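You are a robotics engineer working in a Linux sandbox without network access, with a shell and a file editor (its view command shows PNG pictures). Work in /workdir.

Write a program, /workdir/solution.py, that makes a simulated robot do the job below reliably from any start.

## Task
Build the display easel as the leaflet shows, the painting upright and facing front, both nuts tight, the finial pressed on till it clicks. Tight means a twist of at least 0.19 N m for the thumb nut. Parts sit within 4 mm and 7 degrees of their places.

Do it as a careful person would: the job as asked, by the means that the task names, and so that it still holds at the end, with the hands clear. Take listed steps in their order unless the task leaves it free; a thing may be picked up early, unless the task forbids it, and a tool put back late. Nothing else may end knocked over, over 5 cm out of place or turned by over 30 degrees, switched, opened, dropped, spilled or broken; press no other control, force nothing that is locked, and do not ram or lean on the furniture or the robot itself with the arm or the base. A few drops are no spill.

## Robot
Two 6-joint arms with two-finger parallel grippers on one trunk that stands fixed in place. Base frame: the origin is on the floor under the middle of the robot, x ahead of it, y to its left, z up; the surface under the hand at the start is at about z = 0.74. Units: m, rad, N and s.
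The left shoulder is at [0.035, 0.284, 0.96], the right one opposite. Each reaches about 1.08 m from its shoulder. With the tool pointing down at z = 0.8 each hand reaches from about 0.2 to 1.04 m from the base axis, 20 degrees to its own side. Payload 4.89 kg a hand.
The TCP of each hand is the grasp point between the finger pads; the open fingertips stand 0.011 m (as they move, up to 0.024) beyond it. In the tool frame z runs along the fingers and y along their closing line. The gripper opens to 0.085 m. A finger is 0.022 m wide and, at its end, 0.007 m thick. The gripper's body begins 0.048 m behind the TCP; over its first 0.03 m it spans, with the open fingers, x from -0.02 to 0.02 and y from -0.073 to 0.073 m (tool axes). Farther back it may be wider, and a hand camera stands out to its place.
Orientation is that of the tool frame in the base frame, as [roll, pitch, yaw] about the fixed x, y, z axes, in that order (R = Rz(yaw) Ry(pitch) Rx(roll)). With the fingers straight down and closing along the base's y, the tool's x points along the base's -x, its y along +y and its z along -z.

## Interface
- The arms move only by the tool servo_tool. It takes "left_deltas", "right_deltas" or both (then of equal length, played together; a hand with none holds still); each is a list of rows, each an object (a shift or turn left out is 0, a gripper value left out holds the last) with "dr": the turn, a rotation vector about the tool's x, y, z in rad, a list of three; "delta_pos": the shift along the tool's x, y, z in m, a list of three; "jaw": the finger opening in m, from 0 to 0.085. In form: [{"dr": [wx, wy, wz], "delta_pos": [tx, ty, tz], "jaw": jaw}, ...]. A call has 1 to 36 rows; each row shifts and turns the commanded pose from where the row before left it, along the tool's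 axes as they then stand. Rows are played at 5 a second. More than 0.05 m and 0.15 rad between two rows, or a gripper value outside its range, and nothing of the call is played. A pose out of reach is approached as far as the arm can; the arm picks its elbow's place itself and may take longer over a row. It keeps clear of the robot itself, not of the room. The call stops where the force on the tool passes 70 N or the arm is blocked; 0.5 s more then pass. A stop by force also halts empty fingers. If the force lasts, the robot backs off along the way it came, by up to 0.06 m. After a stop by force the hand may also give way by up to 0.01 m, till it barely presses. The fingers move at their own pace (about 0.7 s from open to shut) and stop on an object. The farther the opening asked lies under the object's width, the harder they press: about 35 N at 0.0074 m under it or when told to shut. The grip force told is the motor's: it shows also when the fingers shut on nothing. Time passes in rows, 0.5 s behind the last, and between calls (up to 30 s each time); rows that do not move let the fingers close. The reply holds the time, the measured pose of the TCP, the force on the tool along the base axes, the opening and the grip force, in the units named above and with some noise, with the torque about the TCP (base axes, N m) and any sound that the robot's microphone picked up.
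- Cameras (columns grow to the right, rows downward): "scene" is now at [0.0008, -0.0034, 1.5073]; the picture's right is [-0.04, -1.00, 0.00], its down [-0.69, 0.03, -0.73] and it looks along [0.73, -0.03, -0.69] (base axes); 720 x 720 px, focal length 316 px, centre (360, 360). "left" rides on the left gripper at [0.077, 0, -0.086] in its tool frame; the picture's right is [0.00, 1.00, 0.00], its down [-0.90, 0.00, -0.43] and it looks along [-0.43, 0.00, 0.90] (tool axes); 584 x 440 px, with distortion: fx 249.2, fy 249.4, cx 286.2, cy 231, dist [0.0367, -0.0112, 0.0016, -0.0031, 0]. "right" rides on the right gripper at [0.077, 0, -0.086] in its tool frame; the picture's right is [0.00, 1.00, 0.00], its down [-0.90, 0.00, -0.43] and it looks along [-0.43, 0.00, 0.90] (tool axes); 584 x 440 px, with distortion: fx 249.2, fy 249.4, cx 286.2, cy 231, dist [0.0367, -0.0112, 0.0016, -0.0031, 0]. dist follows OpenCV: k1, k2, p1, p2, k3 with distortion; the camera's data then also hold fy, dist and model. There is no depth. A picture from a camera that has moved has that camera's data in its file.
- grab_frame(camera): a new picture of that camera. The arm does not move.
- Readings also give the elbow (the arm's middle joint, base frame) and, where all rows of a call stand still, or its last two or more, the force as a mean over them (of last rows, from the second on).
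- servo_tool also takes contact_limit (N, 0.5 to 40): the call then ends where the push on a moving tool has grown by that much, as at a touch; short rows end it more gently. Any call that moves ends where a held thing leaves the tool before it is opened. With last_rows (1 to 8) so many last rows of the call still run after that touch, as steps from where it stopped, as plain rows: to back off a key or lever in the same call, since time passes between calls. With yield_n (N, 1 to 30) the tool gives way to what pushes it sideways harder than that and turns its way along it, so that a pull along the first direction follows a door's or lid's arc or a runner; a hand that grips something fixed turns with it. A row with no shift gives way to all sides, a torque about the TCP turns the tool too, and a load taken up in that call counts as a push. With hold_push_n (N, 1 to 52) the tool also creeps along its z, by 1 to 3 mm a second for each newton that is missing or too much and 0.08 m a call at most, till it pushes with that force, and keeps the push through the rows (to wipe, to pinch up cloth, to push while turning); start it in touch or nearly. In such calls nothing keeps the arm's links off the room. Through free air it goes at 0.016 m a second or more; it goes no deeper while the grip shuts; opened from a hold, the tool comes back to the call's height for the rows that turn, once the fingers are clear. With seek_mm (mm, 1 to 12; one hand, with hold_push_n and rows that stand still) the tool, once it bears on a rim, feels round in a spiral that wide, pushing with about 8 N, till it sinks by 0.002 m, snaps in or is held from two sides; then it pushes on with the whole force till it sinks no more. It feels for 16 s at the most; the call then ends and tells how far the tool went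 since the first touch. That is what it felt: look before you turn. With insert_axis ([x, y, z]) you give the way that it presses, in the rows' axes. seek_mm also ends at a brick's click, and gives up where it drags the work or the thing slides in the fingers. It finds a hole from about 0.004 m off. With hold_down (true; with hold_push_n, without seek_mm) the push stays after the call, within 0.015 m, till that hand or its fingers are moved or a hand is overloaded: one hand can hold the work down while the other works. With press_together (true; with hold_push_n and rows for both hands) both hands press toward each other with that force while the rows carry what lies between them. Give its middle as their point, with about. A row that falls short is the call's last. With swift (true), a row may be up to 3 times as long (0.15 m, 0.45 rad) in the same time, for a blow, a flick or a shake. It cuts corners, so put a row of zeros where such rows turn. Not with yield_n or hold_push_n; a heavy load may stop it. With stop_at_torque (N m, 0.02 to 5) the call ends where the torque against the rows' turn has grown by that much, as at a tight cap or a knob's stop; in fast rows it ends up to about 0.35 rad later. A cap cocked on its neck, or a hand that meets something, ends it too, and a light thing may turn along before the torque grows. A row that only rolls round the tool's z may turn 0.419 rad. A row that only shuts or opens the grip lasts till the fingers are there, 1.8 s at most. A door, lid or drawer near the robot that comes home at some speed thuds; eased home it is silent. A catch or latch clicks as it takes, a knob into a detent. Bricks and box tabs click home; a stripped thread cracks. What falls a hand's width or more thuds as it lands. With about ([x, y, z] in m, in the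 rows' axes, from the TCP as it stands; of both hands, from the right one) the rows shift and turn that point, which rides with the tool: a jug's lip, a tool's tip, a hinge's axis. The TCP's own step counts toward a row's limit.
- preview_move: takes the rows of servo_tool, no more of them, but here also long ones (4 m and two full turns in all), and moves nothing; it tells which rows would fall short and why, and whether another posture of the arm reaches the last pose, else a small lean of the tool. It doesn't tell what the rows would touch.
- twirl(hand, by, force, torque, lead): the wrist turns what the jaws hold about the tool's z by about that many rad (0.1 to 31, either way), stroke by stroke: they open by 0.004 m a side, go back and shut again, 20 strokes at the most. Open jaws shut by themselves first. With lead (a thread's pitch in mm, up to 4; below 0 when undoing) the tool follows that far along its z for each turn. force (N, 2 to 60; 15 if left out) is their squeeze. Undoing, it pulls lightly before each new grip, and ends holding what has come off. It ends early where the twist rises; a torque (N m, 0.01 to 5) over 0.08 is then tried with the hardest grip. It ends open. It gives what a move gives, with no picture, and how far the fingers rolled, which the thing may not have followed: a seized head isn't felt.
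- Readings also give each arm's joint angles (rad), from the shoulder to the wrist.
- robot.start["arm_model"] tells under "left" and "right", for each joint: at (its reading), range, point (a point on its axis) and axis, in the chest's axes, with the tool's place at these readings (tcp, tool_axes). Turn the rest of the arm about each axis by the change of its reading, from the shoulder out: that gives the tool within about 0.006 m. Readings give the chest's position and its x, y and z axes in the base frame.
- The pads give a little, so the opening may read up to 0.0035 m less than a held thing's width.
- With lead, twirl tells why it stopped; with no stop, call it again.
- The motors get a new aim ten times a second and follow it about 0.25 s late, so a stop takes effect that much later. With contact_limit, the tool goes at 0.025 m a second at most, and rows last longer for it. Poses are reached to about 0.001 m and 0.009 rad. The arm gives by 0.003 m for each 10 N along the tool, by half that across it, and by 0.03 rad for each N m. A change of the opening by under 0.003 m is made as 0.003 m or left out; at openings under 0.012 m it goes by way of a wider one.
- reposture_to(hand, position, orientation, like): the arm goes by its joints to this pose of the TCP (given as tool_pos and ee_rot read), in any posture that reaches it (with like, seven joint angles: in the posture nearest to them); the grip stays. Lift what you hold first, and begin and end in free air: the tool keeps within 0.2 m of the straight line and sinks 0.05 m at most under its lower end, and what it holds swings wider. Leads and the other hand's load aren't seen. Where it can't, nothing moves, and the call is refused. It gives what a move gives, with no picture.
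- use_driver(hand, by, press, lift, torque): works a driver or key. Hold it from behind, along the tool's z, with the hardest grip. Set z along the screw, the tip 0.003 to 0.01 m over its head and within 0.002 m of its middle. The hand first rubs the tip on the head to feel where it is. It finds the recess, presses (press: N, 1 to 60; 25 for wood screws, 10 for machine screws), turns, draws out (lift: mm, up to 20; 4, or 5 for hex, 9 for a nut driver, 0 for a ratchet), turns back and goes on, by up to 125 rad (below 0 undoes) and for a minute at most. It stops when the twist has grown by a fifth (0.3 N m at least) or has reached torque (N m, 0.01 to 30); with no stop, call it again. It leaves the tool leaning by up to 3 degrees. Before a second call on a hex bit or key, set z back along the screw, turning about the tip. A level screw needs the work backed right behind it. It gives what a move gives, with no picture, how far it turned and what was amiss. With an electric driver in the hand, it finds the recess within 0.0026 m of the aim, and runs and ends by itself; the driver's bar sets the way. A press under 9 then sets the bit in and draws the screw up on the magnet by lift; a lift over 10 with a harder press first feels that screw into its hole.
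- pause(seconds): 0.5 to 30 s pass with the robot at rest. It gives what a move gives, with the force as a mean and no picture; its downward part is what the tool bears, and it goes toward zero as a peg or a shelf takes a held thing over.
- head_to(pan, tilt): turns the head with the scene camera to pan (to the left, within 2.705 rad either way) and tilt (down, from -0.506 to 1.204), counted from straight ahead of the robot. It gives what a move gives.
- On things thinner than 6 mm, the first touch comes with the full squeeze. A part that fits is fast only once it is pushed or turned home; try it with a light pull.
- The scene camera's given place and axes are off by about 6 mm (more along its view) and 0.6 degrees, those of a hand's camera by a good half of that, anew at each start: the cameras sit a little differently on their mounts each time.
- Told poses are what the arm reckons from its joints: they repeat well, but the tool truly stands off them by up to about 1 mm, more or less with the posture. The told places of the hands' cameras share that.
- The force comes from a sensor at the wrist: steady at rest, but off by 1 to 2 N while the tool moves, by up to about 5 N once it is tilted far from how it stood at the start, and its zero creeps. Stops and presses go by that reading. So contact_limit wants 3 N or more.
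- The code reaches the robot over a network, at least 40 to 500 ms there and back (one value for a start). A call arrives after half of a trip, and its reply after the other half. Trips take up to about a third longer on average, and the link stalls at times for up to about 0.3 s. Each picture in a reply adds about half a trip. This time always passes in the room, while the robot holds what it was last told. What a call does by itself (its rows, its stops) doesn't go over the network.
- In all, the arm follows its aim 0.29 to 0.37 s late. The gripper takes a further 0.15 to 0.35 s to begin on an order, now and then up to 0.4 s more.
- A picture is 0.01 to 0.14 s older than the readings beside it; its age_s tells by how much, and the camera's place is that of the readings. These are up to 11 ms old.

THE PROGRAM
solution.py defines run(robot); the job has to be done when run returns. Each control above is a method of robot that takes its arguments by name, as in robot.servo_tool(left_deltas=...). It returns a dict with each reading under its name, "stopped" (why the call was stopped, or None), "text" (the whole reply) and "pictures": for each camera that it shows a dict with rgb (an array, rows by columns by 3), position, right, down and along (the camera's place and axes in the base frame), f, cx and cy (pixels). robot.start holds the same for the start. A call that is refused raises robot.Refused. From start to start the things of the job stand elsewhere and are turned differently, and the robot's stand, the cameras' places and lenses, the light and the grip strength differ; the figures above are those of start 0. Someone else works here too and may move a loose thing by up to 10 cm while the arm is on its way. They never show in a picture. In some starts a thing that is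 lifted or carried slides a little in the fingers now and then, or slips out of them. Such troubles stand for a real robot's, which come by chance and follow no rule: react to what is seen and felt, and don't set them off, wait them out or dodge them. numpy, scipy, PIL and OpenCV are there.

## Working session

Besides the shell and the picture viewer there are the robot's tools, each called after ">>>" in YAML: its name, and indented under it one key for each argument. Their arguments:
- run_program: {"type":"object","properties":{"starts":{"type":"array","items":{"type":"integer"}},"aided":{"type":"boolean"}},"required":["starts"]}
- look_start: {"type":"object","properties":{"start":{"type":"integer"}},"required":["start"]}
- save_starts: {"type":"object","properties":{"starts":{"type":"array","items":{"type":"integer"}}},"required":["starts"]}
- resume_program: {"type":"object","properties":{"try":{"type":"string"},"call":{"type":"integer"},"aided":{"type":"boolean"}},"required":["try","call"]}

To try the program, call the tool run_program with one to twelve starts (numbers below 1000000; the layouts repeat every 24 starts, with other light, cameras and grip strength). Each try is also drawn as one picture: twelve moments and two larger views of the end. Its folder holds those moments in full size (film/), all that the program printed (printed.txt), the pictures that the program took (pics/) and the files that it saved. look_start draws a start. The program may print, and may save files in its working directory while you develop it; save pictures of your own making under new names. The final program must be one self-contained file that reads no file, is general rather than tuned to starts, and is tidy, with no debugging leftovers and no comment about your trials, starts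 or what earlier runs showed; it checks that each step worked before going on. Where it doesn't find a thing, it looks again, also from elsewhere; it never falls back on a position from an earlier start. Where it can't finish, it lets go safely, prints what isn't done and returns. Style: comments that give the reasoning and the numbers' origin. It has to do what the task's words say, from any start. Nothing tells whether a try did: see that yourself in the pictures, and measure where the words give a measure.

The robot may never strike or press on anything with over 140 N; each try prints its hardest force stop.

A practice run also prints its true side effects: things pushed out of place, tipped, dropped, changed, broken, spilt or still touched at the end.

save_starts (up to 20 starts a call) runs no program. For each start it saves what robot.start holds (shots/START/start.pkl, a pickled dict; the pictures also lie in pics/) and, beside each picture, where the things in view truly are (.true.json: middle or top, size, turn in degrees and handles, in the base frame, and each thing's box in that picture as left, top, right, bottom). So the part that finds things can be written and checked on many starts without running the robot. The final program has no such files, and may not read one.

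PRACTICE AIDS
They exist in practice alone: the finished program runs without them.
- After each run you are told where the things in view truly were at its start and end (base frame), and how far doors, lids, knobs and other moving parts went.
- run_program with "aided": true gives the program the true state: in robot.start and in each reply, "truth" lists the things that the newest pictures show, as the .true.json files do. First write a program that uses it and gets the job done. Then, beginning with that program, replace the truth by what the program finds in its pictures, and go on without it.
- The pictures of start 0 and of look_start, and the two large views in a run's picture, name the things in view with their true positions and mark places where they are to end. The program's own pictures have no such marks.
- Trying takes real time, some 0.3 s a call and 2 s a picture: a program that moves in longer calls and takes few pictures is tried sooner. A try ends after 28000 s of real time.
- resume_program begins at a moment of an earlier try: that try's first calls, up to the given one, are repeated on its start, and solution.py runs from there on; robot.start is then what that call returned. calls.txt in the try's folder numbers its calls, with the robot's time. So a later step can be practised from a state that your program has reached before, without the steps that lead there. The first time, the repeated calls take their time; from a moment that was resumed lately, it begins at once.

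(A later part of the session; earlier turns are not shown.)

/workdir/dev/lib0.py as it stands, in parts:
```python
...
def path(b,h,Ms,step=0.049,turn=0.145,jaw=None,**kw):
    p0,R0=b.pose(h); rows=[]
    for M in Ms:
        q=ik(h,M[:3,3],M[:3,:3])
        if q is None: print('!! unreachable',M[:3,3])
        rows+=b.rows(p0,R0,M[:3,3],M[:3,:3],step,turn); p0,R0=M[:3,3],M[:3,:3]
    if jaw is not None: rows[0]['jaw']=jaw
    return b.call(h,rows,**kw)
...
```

View /workdir/dev/b.png

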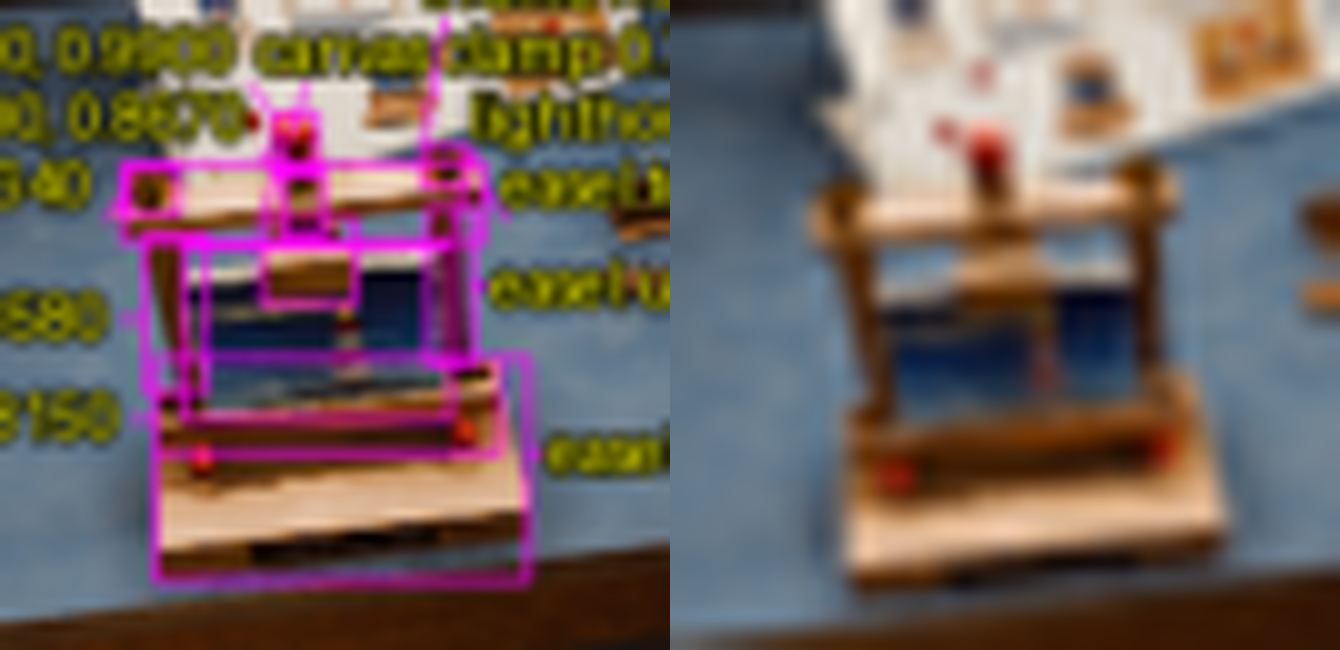

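>>> run_program:
  starts: [149,150,151,152]

```text
start 149: the program ran to its end; ended at 1359 s after 665 calls; force stops 0; side effects: none; picture: runs/045_start149/film.png
truly, at the start (base frame, m): easel base middle [0.872, -0.085, 0.756], turned 132.0 degrees; easel upright middle [0.769, 0.094, 0.747], turned -87.0 degrees; easel upright middle [0.854, 0.146, 0.747], turned -88.0 degrees; easel mast middle [0.905, 0.235, 0.747], turned -89.0 degrees; ledge peg middle [0.885, -0.431, 0.751], turned -90.0 degrees; ledge peg middle [0.886, -0.479, 0.751], turned -90.0 degrees; easel ledge middle [0.654, -0.312, 0.751], turned 87.0 degrees; lighthouse painting middle [1.031, -0.341, 0.797], turned -117.0 degrees; canvas clamp middle [0.677, -0.097, 0.752], turned 78.0 degrees; easel top rail middle [0.784, -0.428, 0.746], turned 79.0 degrees; thumb nut middle [0.738, 0.304, 0.747], turned 99.0 degrees; thumb nut middle [0.806, 0.282, 0.747], turned -85.0 degrees; mast finial middle [0.882, 0.319, 0.754], turned -79.0 degrees; peg rest middle [0.881, -0.456, 0.745], turned -90.0 degrees
truly, at the end (base frame, m): easel base middle [0.692, -0.006, 0.756], turned -94.0 degrees; easel upright middle [0.722, 0.077, 0.858], turned -94.0 degrees; easel upright middle [0.711, -0.093, 0.858], turned -95.0 degrees; easel mast middle [0.716, -0.008, 0.867], turned -94.0 degrees; ledge peg middle [0.685, -0.091, 0.798], turned -96.0 degrees; ledge peg middle [0.696, 0.078, 0.798], turned -95.0 degrees; easel ledge middle [0.703, -0.007, 0.815], turned -94.0 degrees; lighthouse painting middle [0.694, -0.007, 0.865], turned -94.0 degrees; canvas clamp middle [0.705, -0.008, 0.92], turned -94.0 degrees; easel top rail middle [0.715, -0.009, 0.951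], turned 86.0 degrees; thumb nut middle [0.721, 0.077, 0.964], turned 161.0 degrees; thumb nut middle [0.71, -0.093, 0.964], turned -33.0 degrees; mast finial middle [0.714, -0.009, 0.99], turned -173.0 degrees; peg rest middle [0.881, -0.456, 0.745], turned -90.0 degrees
The left nut is tight at 0.34 N m
The right nut is tight at 0.28 N m
The finial has clicked, and the easel is built

start 150: the program ran to its end; ended at 1499 s after 660 calls; force stops 0; side effects: none; picture: runs/045_start150/film.png
truly, at the start (base frame, m): easel base middle [0.81, -0.02, 0.756], turned 159.0 degrees; easel upright middle [0.848, 0.15, 0.747], turned -87.0 degrees; easel upright middle [0.846, 0.201, 0.747], turned -88.0 degrees; easel mast middle [0.762, 0.254, 0.747], turned -86.0 degrees; ledge peg middle [0.922, -0.377, 0.751], turned -126.0 degrees; ledge peg middle [0.894, -0.416, 0.751], turned -126.0 degrees; easel ledge middle [0.694, -0.301, 0.751], turned 80.0 degrees; lighthouse painting middle [0.965, -0.238, 0.797], turned -77.0 degrees; canvas clamp middle [0.874, -0.244, 0.752], turned -4.0 degrees; easel top rail middle [0.803, -0.29, 0.746], turned -89.0 degrees; thumb nut middle [0.667, 0.347, 0.747], turned -158.0 degrees; thumb nut middle [0.866, 0.348, 0.747], turned -98.0 degrees; mast finial middle [0.99, 0.355, 0.754], turned 20.0 degrees
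truly, at the end (base frame, m): easel base middle [0.694, -0.011, 0.756], turned -91.0 degrees; easel upright middle [0.717, -0.096, 0.858], turned -91.0 degrees; easel upright middle [0.72, 0.074, 0.858], turned -91.0 degrees; easel mast middle [0.718, -0.012, 0.867], turned -91.0 degrees; ledge peg middle [0.695, 0.074, 0.798], turned -92.0 degrees; ledge peg middle [0.691, -0.095, 0.798], turned -94.0 degrees; easel ledge middle [0.705, -0.012, 0.815], turned -91.0 degrees; lighthouse painting middle [0.697, -0.01, 0.865], turned -91.0 degrees; canvas clamp middle [0.708, -0.012, 0.92], turned -91.0 degrees; easel top rail middle [0.718, -0.012, 0.951], turned -91.0 degrees; thumb nut middle [0.72, 0.074, 0.964], turned -95.0 degrees; thumb nut middle [0.717, -0.096, 0.964], turned -49.0 degrees; mast finial middle [0.717, -0.012, 0.99], turned -68.0 degrees; peg rest middle [0.905, -0.393, 0.745], turned -126.0 degrees
The left nut is tight at 0.33 N m
The right nut is tight at 0.36 N m
The finial has clicked, and the easel is built

start 151: the program ran to its end; ended at 1725 s after 696 calls; force stops 0; side effects: none; picture: runs/045_start151/film.png
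truly, at the start (base frame, m): easel base middle [0.845, 0.079, 0.756], turned -3.0 degrees; easel upright middle [0.913, 0.238, 0.747], turned -99.0 degrees; easel upright middle [0.858, 0.299, 0.747], turned -94.0 degrees; easel mast middle [0.846, 0.36, 0.747], turned -83.0 degrees; ledge peg middle [0.916, -0.173, 0.751], turned -90.0 degrees; ledge peg middle [0.916, -0.221, 0.751], turned -90.0 degrees; easel ledge middle [0.746, -0.381, 0.751], turned 95.0 degrees; lighthouse painting middle [1.023, -0.121, 0.797], turned -83.0 degrees; canvas clamp middle [0.812, -0.162, 0.752], turned -12.0 degrees; easel top rail middle [0.839, -0.354, 0.746], turned 102.0 degrees; thumb nut middle [0.818, 0.418, 0.747], turned 57.0 degrees; thumb nut middle [0.869, 0.474, 0.747], turned -145.0 degrees; mast finial middle [1.033, 0.388, 0.754], turned -112.0 degrees; peg rest middle [0.911, -0.198, 0.745], turned -90.0 degrees; canvas holder middle [1.023, -0.121, 0.752], turned -83.0 degrees
truly, at the end (base frame, m): easel base middle [0.743, 0.01, 0.756], turned -90.0 degrees; easel upright middle [0.767, 0.095, 0.858], turned -90.0 degrees; easel upright middle [0.768, -0.075, 0.858], turned -90.0 degrees; easel mast middle [0.766, 0.01, 0.867], turned -90.0 degrees; ledge peg middle [0.741, 0.094, 0.798], turned -89.0 degrees; ledge peg middle [0.742, -0.075, 0.798], turned -91.0 degrees; easel ledge middle [0.753, 0.01, 0.815], turned -90.0 degrees; lighthouse painting middle [0.745, 0.01, 0.865], turned -90.0 degrees; canvas clamp middle [0.756, 0.01, 0.92], turned -90.0 degrees; easel top rail middle [0.766, 0.009, 0.951], turned 90.0 degrees; thumb nut middle [0.767, -0.075, 0.964], turned 110.0 degrees; thumb nut middle [0.766, 0.095, 0.964], turned -85.0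 degrees; mast finial middle [0.765, 0.01, 0.99], turned 159.0 degrees
Trouble: the ledge is not where it should be
The left nut is tight at 0.35 N m
The right nut is tight at 0.34 N m
The finial has clicked, and the easel is built

start 152: the program ran to its end; ended at 1556 s after 740 calls; force stops 0; side effects: none; picture: runs/045_start152/film.png
truly, at the start (base frame, m): easel base middle [0.815, 0.019, 0.756], turned 78.0 degrees; easel upright middle [0.77, 0.194, 0.747], turned -87.0 degrees; easel upright middle [0.87, 0.235, 0.747], turned -90.0 degrees; easel mast middle [0.824, 0.308, 0.747], turned -98.0 degrees; ledge peg middle [0.827, -0.335, 0.751], turned -111.0 degrees; ledge peg middle [0.81, -0.38, 0.751], turned -111.0 degrees; easel ledge middle [0.713, -0.237, 0.751], turned 6.0 degrees; lighthouse painting middle [1.037, -0.277, 0.797], turned -70.0 degrees; canvas clamp middle [0.922, -0.239, 0.752], turned -107.0 degrees; easel top rail middle [0.689, -0.4, 0.746], turned -66.0 degrees; thumb nut middle [0.669, 0.359, 0.747], turned -92.0 degrees; thumb nut middle [0.852, 0.372, 0.747], turned -98.0 degrees; mast finial middle [0.885, 0.424, 0.754], turned -117.0 degrees; peg rest middle [0.814, -0.356, 0.745], turned -111.0 degrees; canvas holder middle [1.037, -0.277, 0.752], turned -70.0 degrees
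truly, at the end (base frame, m): easel base middle [0.712, 0.021, 0.756], turned -90.0 degrees; easel upright middle [0.737, -0.063, 0.858], turned -91.0 degrees; easel upright middle [0.736, 0.106, 0.858], turned -90.0 degrees; easel mast middle [0.736, 0.021, 0.867], turned -90.0 degrees; ledge peg middle [0.71, 0.106, 0.798], turned -90.0 degrees; ledge peg middle [0.711, -0.063, 0.798], turned -92.0 degrees; easel ledge middle [0.723, 0.021, 0.815], turned -90.0 degrees; lighthouse painting middle [0.714, 0.02, 0.865], turned -90.0 degrees; canvas clamp middle [0.726, 0.021, 0.92], turned -90.0 degrees; easel top rail middle [0.736, 0.021, 0.951], turned 90.0 degrees; thumb nut middle [0.736, 0.106, 0.964], turned -29.0 degrees; thumb nut middle [0.737, -0.063, 0.964], turned -49.0 degrees; mast finial middle [0.735, 0.021, 0.99], turned 153.0 degrees; peg rest middle [0.814, -0.356, 0.745], turned -111.0 degrees
Trouble: the clamp is not where it should be
The left nut is tight at 0.41 N m
The right nut is tight at 0.37 N m
The finial has clicked, and the easel is built
```

>>> run_program:
  starts: [153,154]

```text
start 153: the program ran to its end; ended at 1808 s after 723 calls; force stops 0; side effects: none; picture: runs/046_start153/film.png
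truly, at the start (base frame, m): easel base middle [0.825, 0.043, 0.756], turned -88.0 degrees; easel upright middle [0.888, 0.221, 0.747], turned -91.0 degrees; easel upright middle [0.804, 0.268, 0.747], turned -90.0 degrees; easel mast middle [0.851, 0.32, 0.747], turned -83.0 degrees; ledge peg middle [0.864, -0.283, 0.751], turned -87.0 degrees; ledge peg middle [0.866, -0.331, 0.751], turned -88.0 degrees; easel ledge middle [0.677, -0.061, 0.751], turned 94.0 degrees; lighthouse painting middle [0.974, -0.206, 0.797], turned -92.0 degrees; canvas clamp middle [0.857, -0.158, 0.752], turned -155.0 degrees; easel top rail middle [0.729, -0.354, 0.746], turned -129.0 degrees; thumb nut middle [0.809, 0.406, 0.747], turned 161.0 degrees; thumb nut middle [0.846, 0.462, 0.747], turned -88.0 degrees; mast finial middle [0.885, 0.397, 0.754], turned 18.0 degrees
truly, at the end (base frame, m): easel base middle [0.711, 0.02, 0.756], turned -90.0 degrees; easel upright middle [0.736, -0.064, 0.858], turned -90.0 degrees; easel upright middle [0.736, 0.105, 0.858], turned -90.0 degrees; easel mast middle [0.735, 0.02, 0.867], turned -90.0 degrees; ledge peg middle [0.71, -0.064, 0.798], turned -92.0 degrees; ledge peg middle [0.709, 0.105, 0.798], turned -91.0 degrees; easel ledge middle [0.722, 0.02, 0.815], turned -90.0 degrees; lighthouse painting middle [0.713, 0.02, 0.865], turned -90.0 degrees; canvas clamp middle [0.724, 0.02, 0.92], turned -90.0 degrees; easel top rail middle [0.734, 0.02, 0.951], turned -90.0 degrees; thumb nut middle [0.735, -0.064, 0.964], turned -105.0 degrees; thumb nut middle [0.735, 0.105, 0.964], turned 177.0 degrees; mast finial middle [0.733, 0.02, 0.99], turned -69.0 degrees; peg rest middle [0.861, -0.307, 0.745], turned -88.0 degrees
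Trouble: the nut is not where it should be
The left nut is tight at 0.35 N m
Trouble: the nut is not where it should be
The right nut is tight at 0.35 N m
The finial has clicked, and the easel is built

start 154: the program ran to its end; ended at 1884 s after 812 calls; force stops 0; side effects: none; picture: runs/046_start154/film.png
truly, at the start (base frame, m): easel base middle [0.84, -0.024, 0.756], turned -3.0 degrees; easel upright middle [0.886, 0.156, 0.747], turned -121.0 degrees; easel upright middle [0.783, 0.296, 0.747], turned -90.0 degrees; easel mast middle [0.867, 0.345, 0.747], turned -87.0 degrees; ledge peg middle [0.907, -0.293, 0.751], turned -94.0 degrees; ledge peg middle [0.903, -0.34, 0.751], turned -94.0 degrees; easel ledge middle [0.713, -0.322, 0.751], turned -94.0 degrees; lighthouse painting middle [1.038, -0.216, 0.797], turned -96.0 degrees; canvas clamp middle [0.666, -0.003, 0.752], turned -72.0 degrees; easel top rail middle [0.803, -0.235, 0.746], turned -94.0 degrees; thumb nut middle [0.676, 0.375, 0.747], turned -6.0 degrees; thumb nut middle [0.871, 0.413, 0.747], turned -112.0 degrees; mast finial middle [1.052, 0.423, 0.754], turned -75.0 degrees; peg rest middle [0.9, -0.317, 0.745], turned -94.0 degrees
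truly, at the end (base frame, m): easel base middle [0.711, 0.021, 0.756], turned -89.0 degrees; easel upright middle [0.737, -0.064, 0.858], turned -90.0 degrees; easel upright middle [0.735, 0.106, 0.858], turned -90.0 degrees; easel mast middle [0.735, 0.021, 0.867], turned -89.0 degrees; ledge peg middle [0.709, 0.105, 0.798], turned -88.0 degrees; ledge peg middle [0.711, -0.063, 0.798], turned -91.0 degrees; easel ledge middle [0.722, 0.021, 0.815], turned -89.0 degrees; lighthouse painting middle [0.713, 0.021, 0.865], turned -89.0 degrees; canvas clamp middle [0.725, 0.021, 0.92], turned -89.0 degrees; easel top rail middle [0.735, 0.02, 0.951], turned -89.0 degrees; thumb nut middle [0.737, -0.064, 0.964], turned 110.0 degrees; thumb nut middle [0.735, 0.106, 0.964], turned -50.0 degrees; mast finial middle [0.734, 0.021, 0.99], turned -165.0 degrees; peg rest middle [0.9, -0.317, 0.745], turned -94.0 degrees
Trouble: the clamp is not where it should be
Trouble: the clamp is not where it should be
Trouble: the upright is not where it should be
Trouble: the rail is not where it should be
The left nut is tight at 0.36 N m
Trouble: the nut is not where it should be
The right nut is tight at 0.34 N m
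The finial has clicked, and the easel is built
```

```bash
cd /workdir; cmp solution.py runs/046_start154/solution.py && echo same-as-tested; python - <<'E'
import cv2,numpy as np,glob
ims=[]
for r in sorted(glob.glob('runs/04[456]_start1*')):
    im=cv2.imread(r+'/film.png')[600:1000,120:520]
    m=(im[...,0]>200)&(im[...,2]>200)&(im[...,1]<90); y,x=np.nonzero(m); cx,cy=int(np.median(x)),int(np.median(y))
    c=cv2.resize(im[cy-36:cy+36,cx-36:cx+36],(340,340),interpolation=cv2.INTER_CUBIC)
    cv2.putText(c,r[-3:],(4,330),0,0.8,(255,255,255),2); ims.append(c)
cv2.imwrite('dev/b.png',np.vstack([np.hstack(ims[:5]),np.hstack(ims[5:])]))
E
cat dev/seq.py; for r in runs/04[56]_start1*; do echo $r $(ls $r/pics/*.png 2>/dev/null | wc -l); done; grep -v "s servo_tool$\|s grab_frame$\|s pause$\|s twirl$" runs/04[456]_start1*/calls.txt | head -20; grep -n "open(\|pickle\|truth\|import " solution.py
```

```text
same-as-tested
from fp import *
def callmap(run):
    N=names(run)[3:]; C=[int(l.split()[0]) for l in open(f'/workdir/runs/{run}/calls.txt') if 'grab_frame' in l]
    return dict(zip(C,N))
def strip(run,calls,sc=0.6,gain=1.2,width=1780,crop=None):
    M=callmap(run); ims=[]
    for c in calls:
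        if c not in M: continue
        v=pview(run,M[c]); im=overlay(v,[],1,crop,gain=gain); ims.append(label(cv2.resize(im,None,fx=sc*(440/720 if v.camera=='scene' else 1),fy=sc*(440/720 if v.camera=='scene' else 1),interpolation=cv2.INTER_AREA),f'{c} {M[c]}'))
    sheet(ims,width)
if __name__=='__main__':
    strip(sys.argv[1],range(int(sys.argv[2]),int(sys.argv[3])+1),float(sys.argv[4]) if len(sys.argv)>4 else 0.6)
runs/045_start149 192
runs/045_start150 198
runs/045_start151 201
runs/045_start152 206
runs/046_start153 210
runs/046_start154 242
12:import itertools
13:from dataclasses import dataclass
15:import cv2
16:import numpy as np
17:from numpy.linalg import inv, norm
18:from scipy.spatial.transform import Rotation
```

View /workdir/dev/b.png

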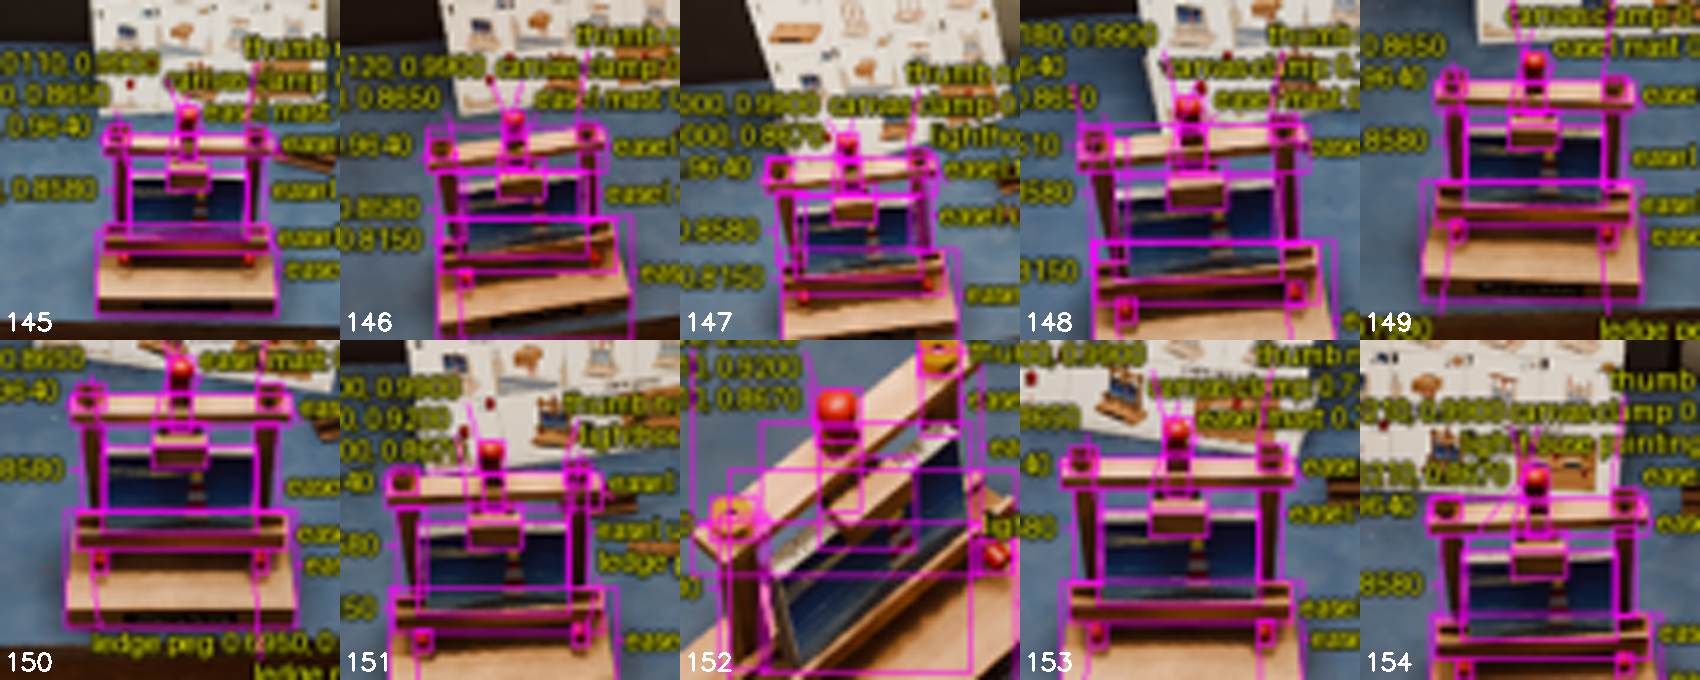

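```bash
cd /workdir; python - <<'E'
import cv2,numpy as np,glob,os
rows=[]
def tile(r,n,t):
    im=cv2.imread(f'{r}/pics/{n}.png')
    if 'scene' not in n: im=im[::-1,::-1]
    im=cv2.resize(np.clip(im*1.25,0,255).astype(np.uint8),(292,220),interpolation=cv2.INTER_AREA); cv2.putText(im,t,(4,16),0,0.5,(255,255,255),2); return im
for r in sorted(glob.glob('runs/04[56]_start15[1-4]')):
    N=sorted(os.path.basename(f)[:-4] for f in glob.glob(r+'/pics/*.png'))[3:]
    C=[int(l.split()[0]) for l in open(r+'/calls.txt') if 'grab_frame' in l]
    S=[i for i,n in enumerate(N) if 'scene' in n]; print(r,[(C[i],N[i]) for i in S])
    last=-99
    for i in S:
        if i-last>6: rows.append(np.hstack([tile(r,N[k],f'{r[-3:]} c{C[k]} {N[k][4:]}') for k in (i-7,i-6,i-5,i-4,i-3,i+1)]))
        last=i
cv2.imwrite('dev/a.png',np.vstack(rows[:5])); cv2.imwrite('dev/b.png',np.vstack(rows[5:])); print(len(rows))
E
```

```text
runs/045_start151 [(282, '319_scene')]
runs/045_start152 [(342, '383_scene')]
runs/046_start153 [(482, '530_scene'), (575, '628_scene')]
runs/046_start154 [(31, '041_scene'), (55, '070_scene'), (97, '118_scene'), (475, '514_scene'), (651, '696_scene')]
9
```

View /workdir/dev/a.png

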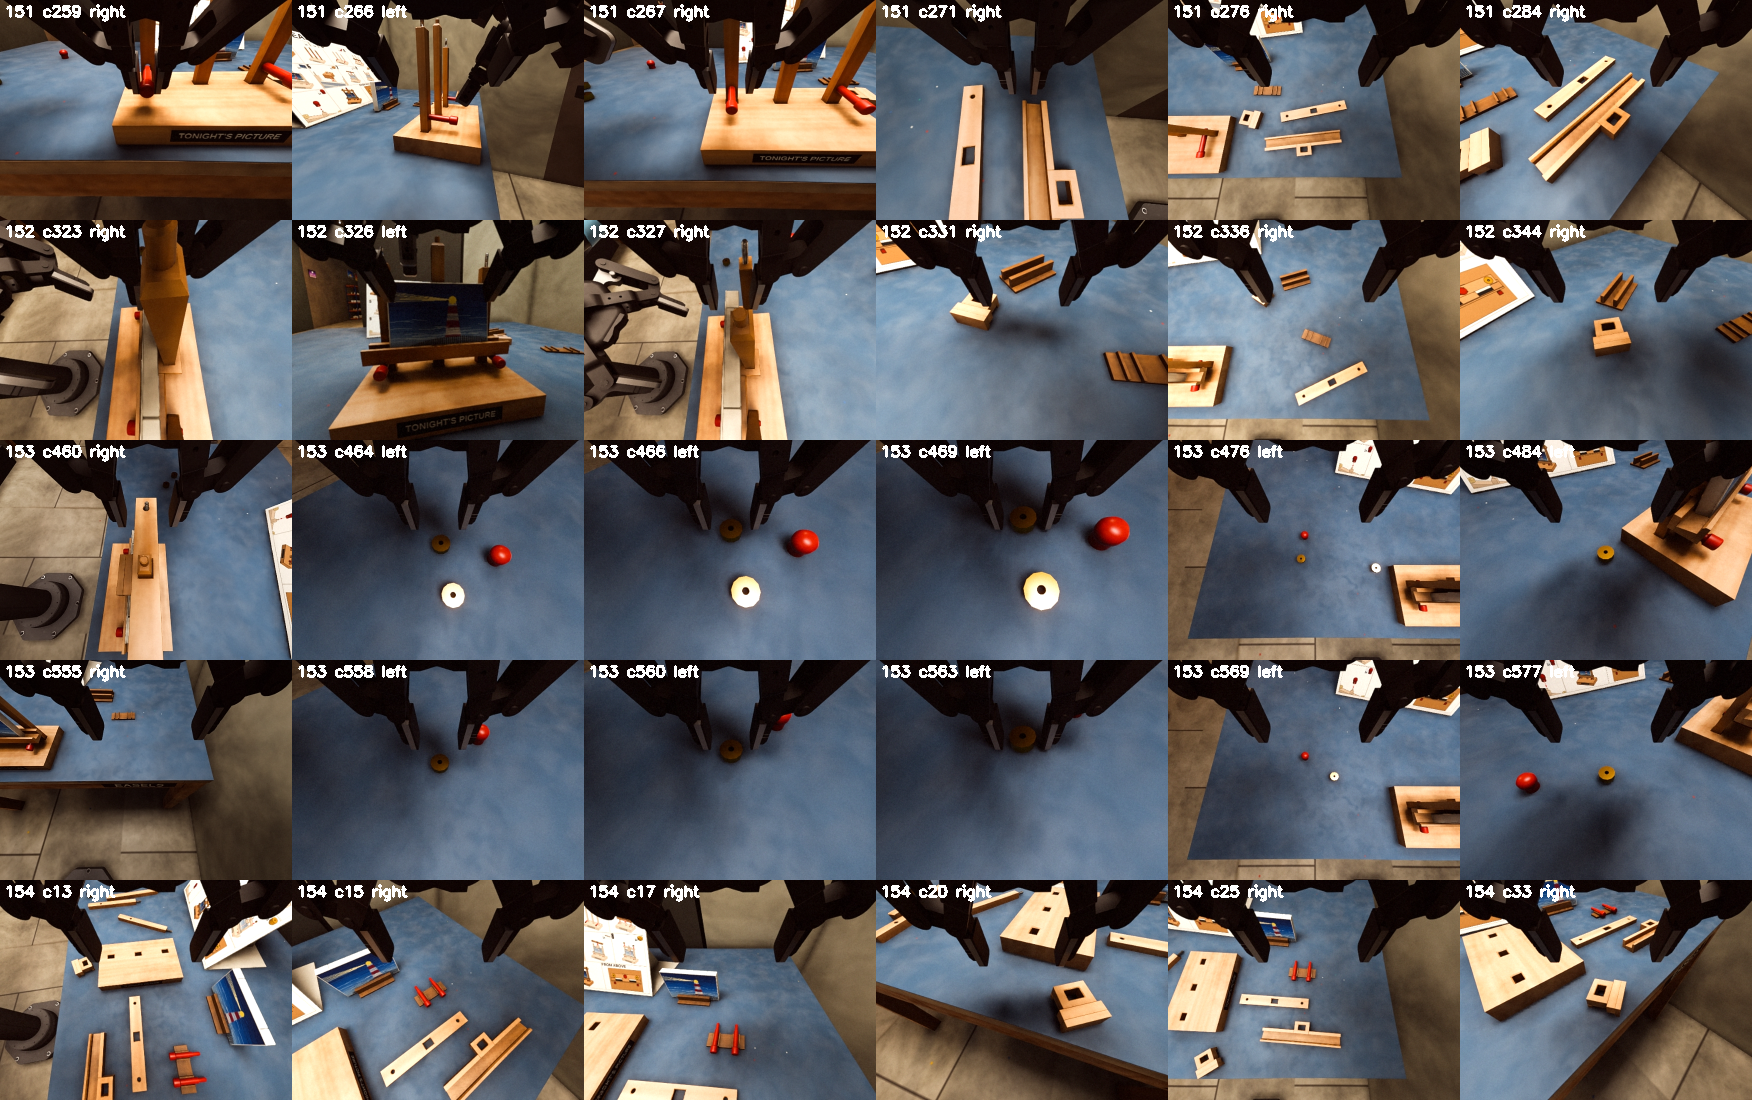

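View /workdir/dev/b.png

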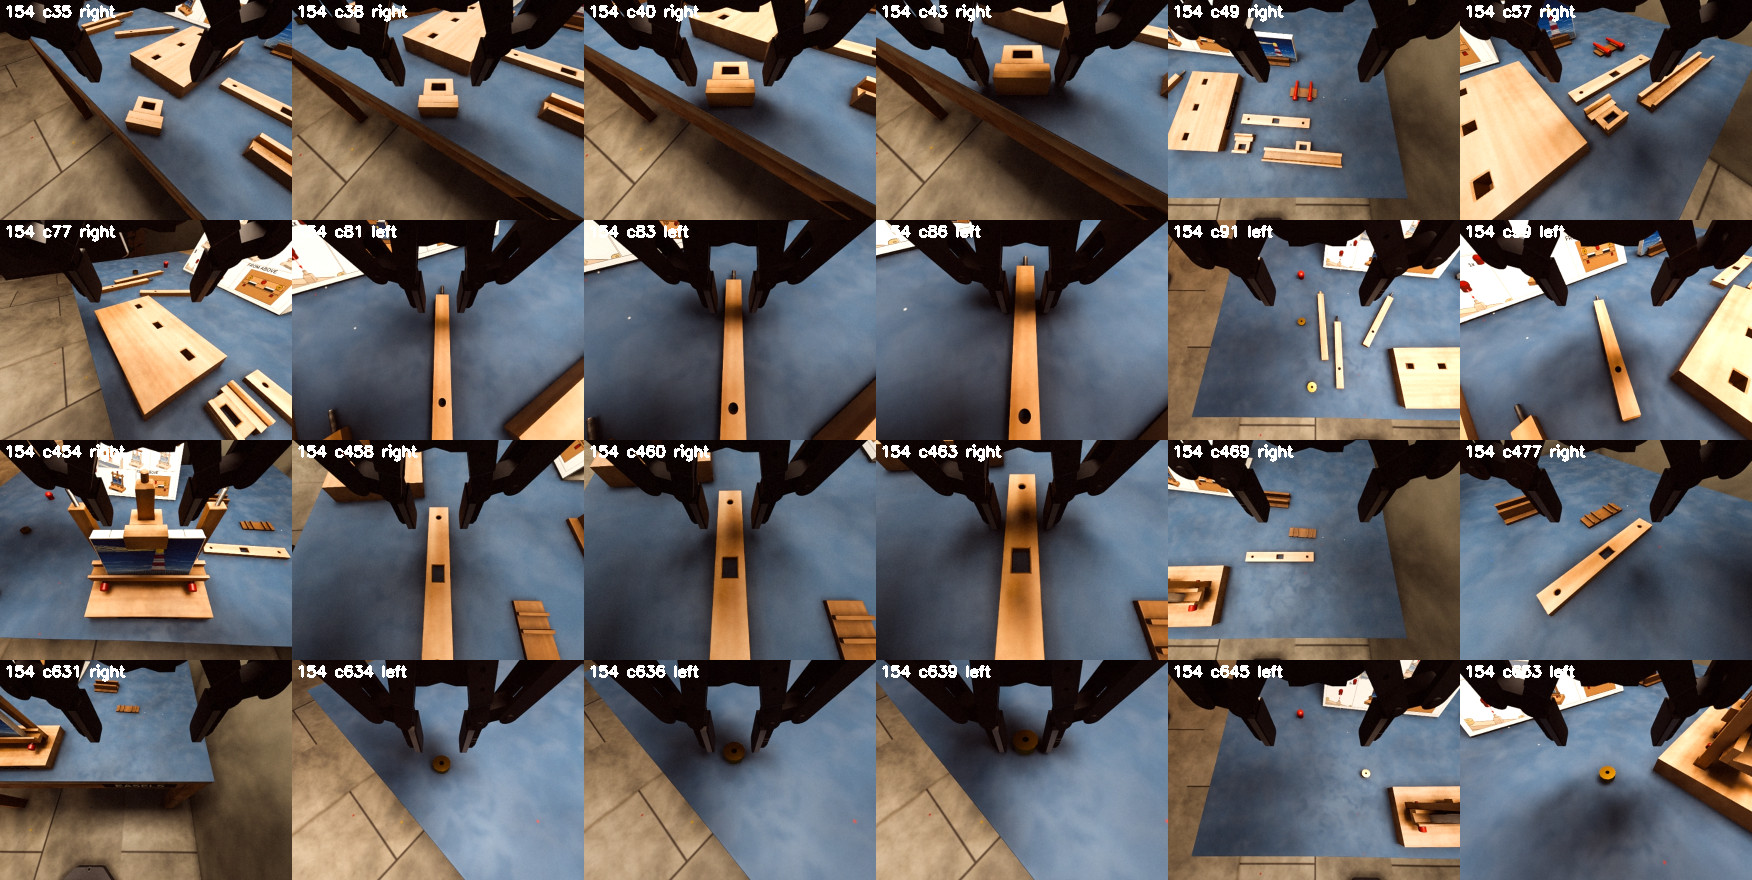

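```bash
cd /workdir; p(){ awk -v a=$2 -v b=$3 -v r=$1 '$1>=a&&$1<=b{if(t)s=s sprintf(" %.1f",$2-t);t=$2}END{print r,a,s}' runs/046_start$1/calls.txt; }; echo "good grasp + lift + travel, for comparison:"; awk '$4=="grab_frame"&&$1>477&&$1<500{printf $1" "}' runs/046_start154/calls.txt; echo; p 154 487 493; echo events:; p 153 469 476; p 153 563 569; p 154 43 49; p 154 86 91; p 154 463 469; p 154 639 645; cmp solution.py runs/046_start154/solution.py && echo unchanged
```

```text
good grasp + lift + travel, for comparison:
479 482 484 487 491 493 496 
154 487  1.4 1.2 6.6 0.1 3.5 0.1
events:
153 469  2.0 1.5 8.5 2.2 6.9 3.2 0.4
153 563  2.1 1.6 4.6 5.4 3.3 0.4
154 43  2.1 1.1 2.9 3.9 2.8 0.1
154 86  1.5 1.2 4.7 2.8 0.1
154 463  2.3 1.1 2.7 4.6 2.9 0.1
154 639  1.4 1.1 7.1 6.2 2.8 0.1
unchanged
```

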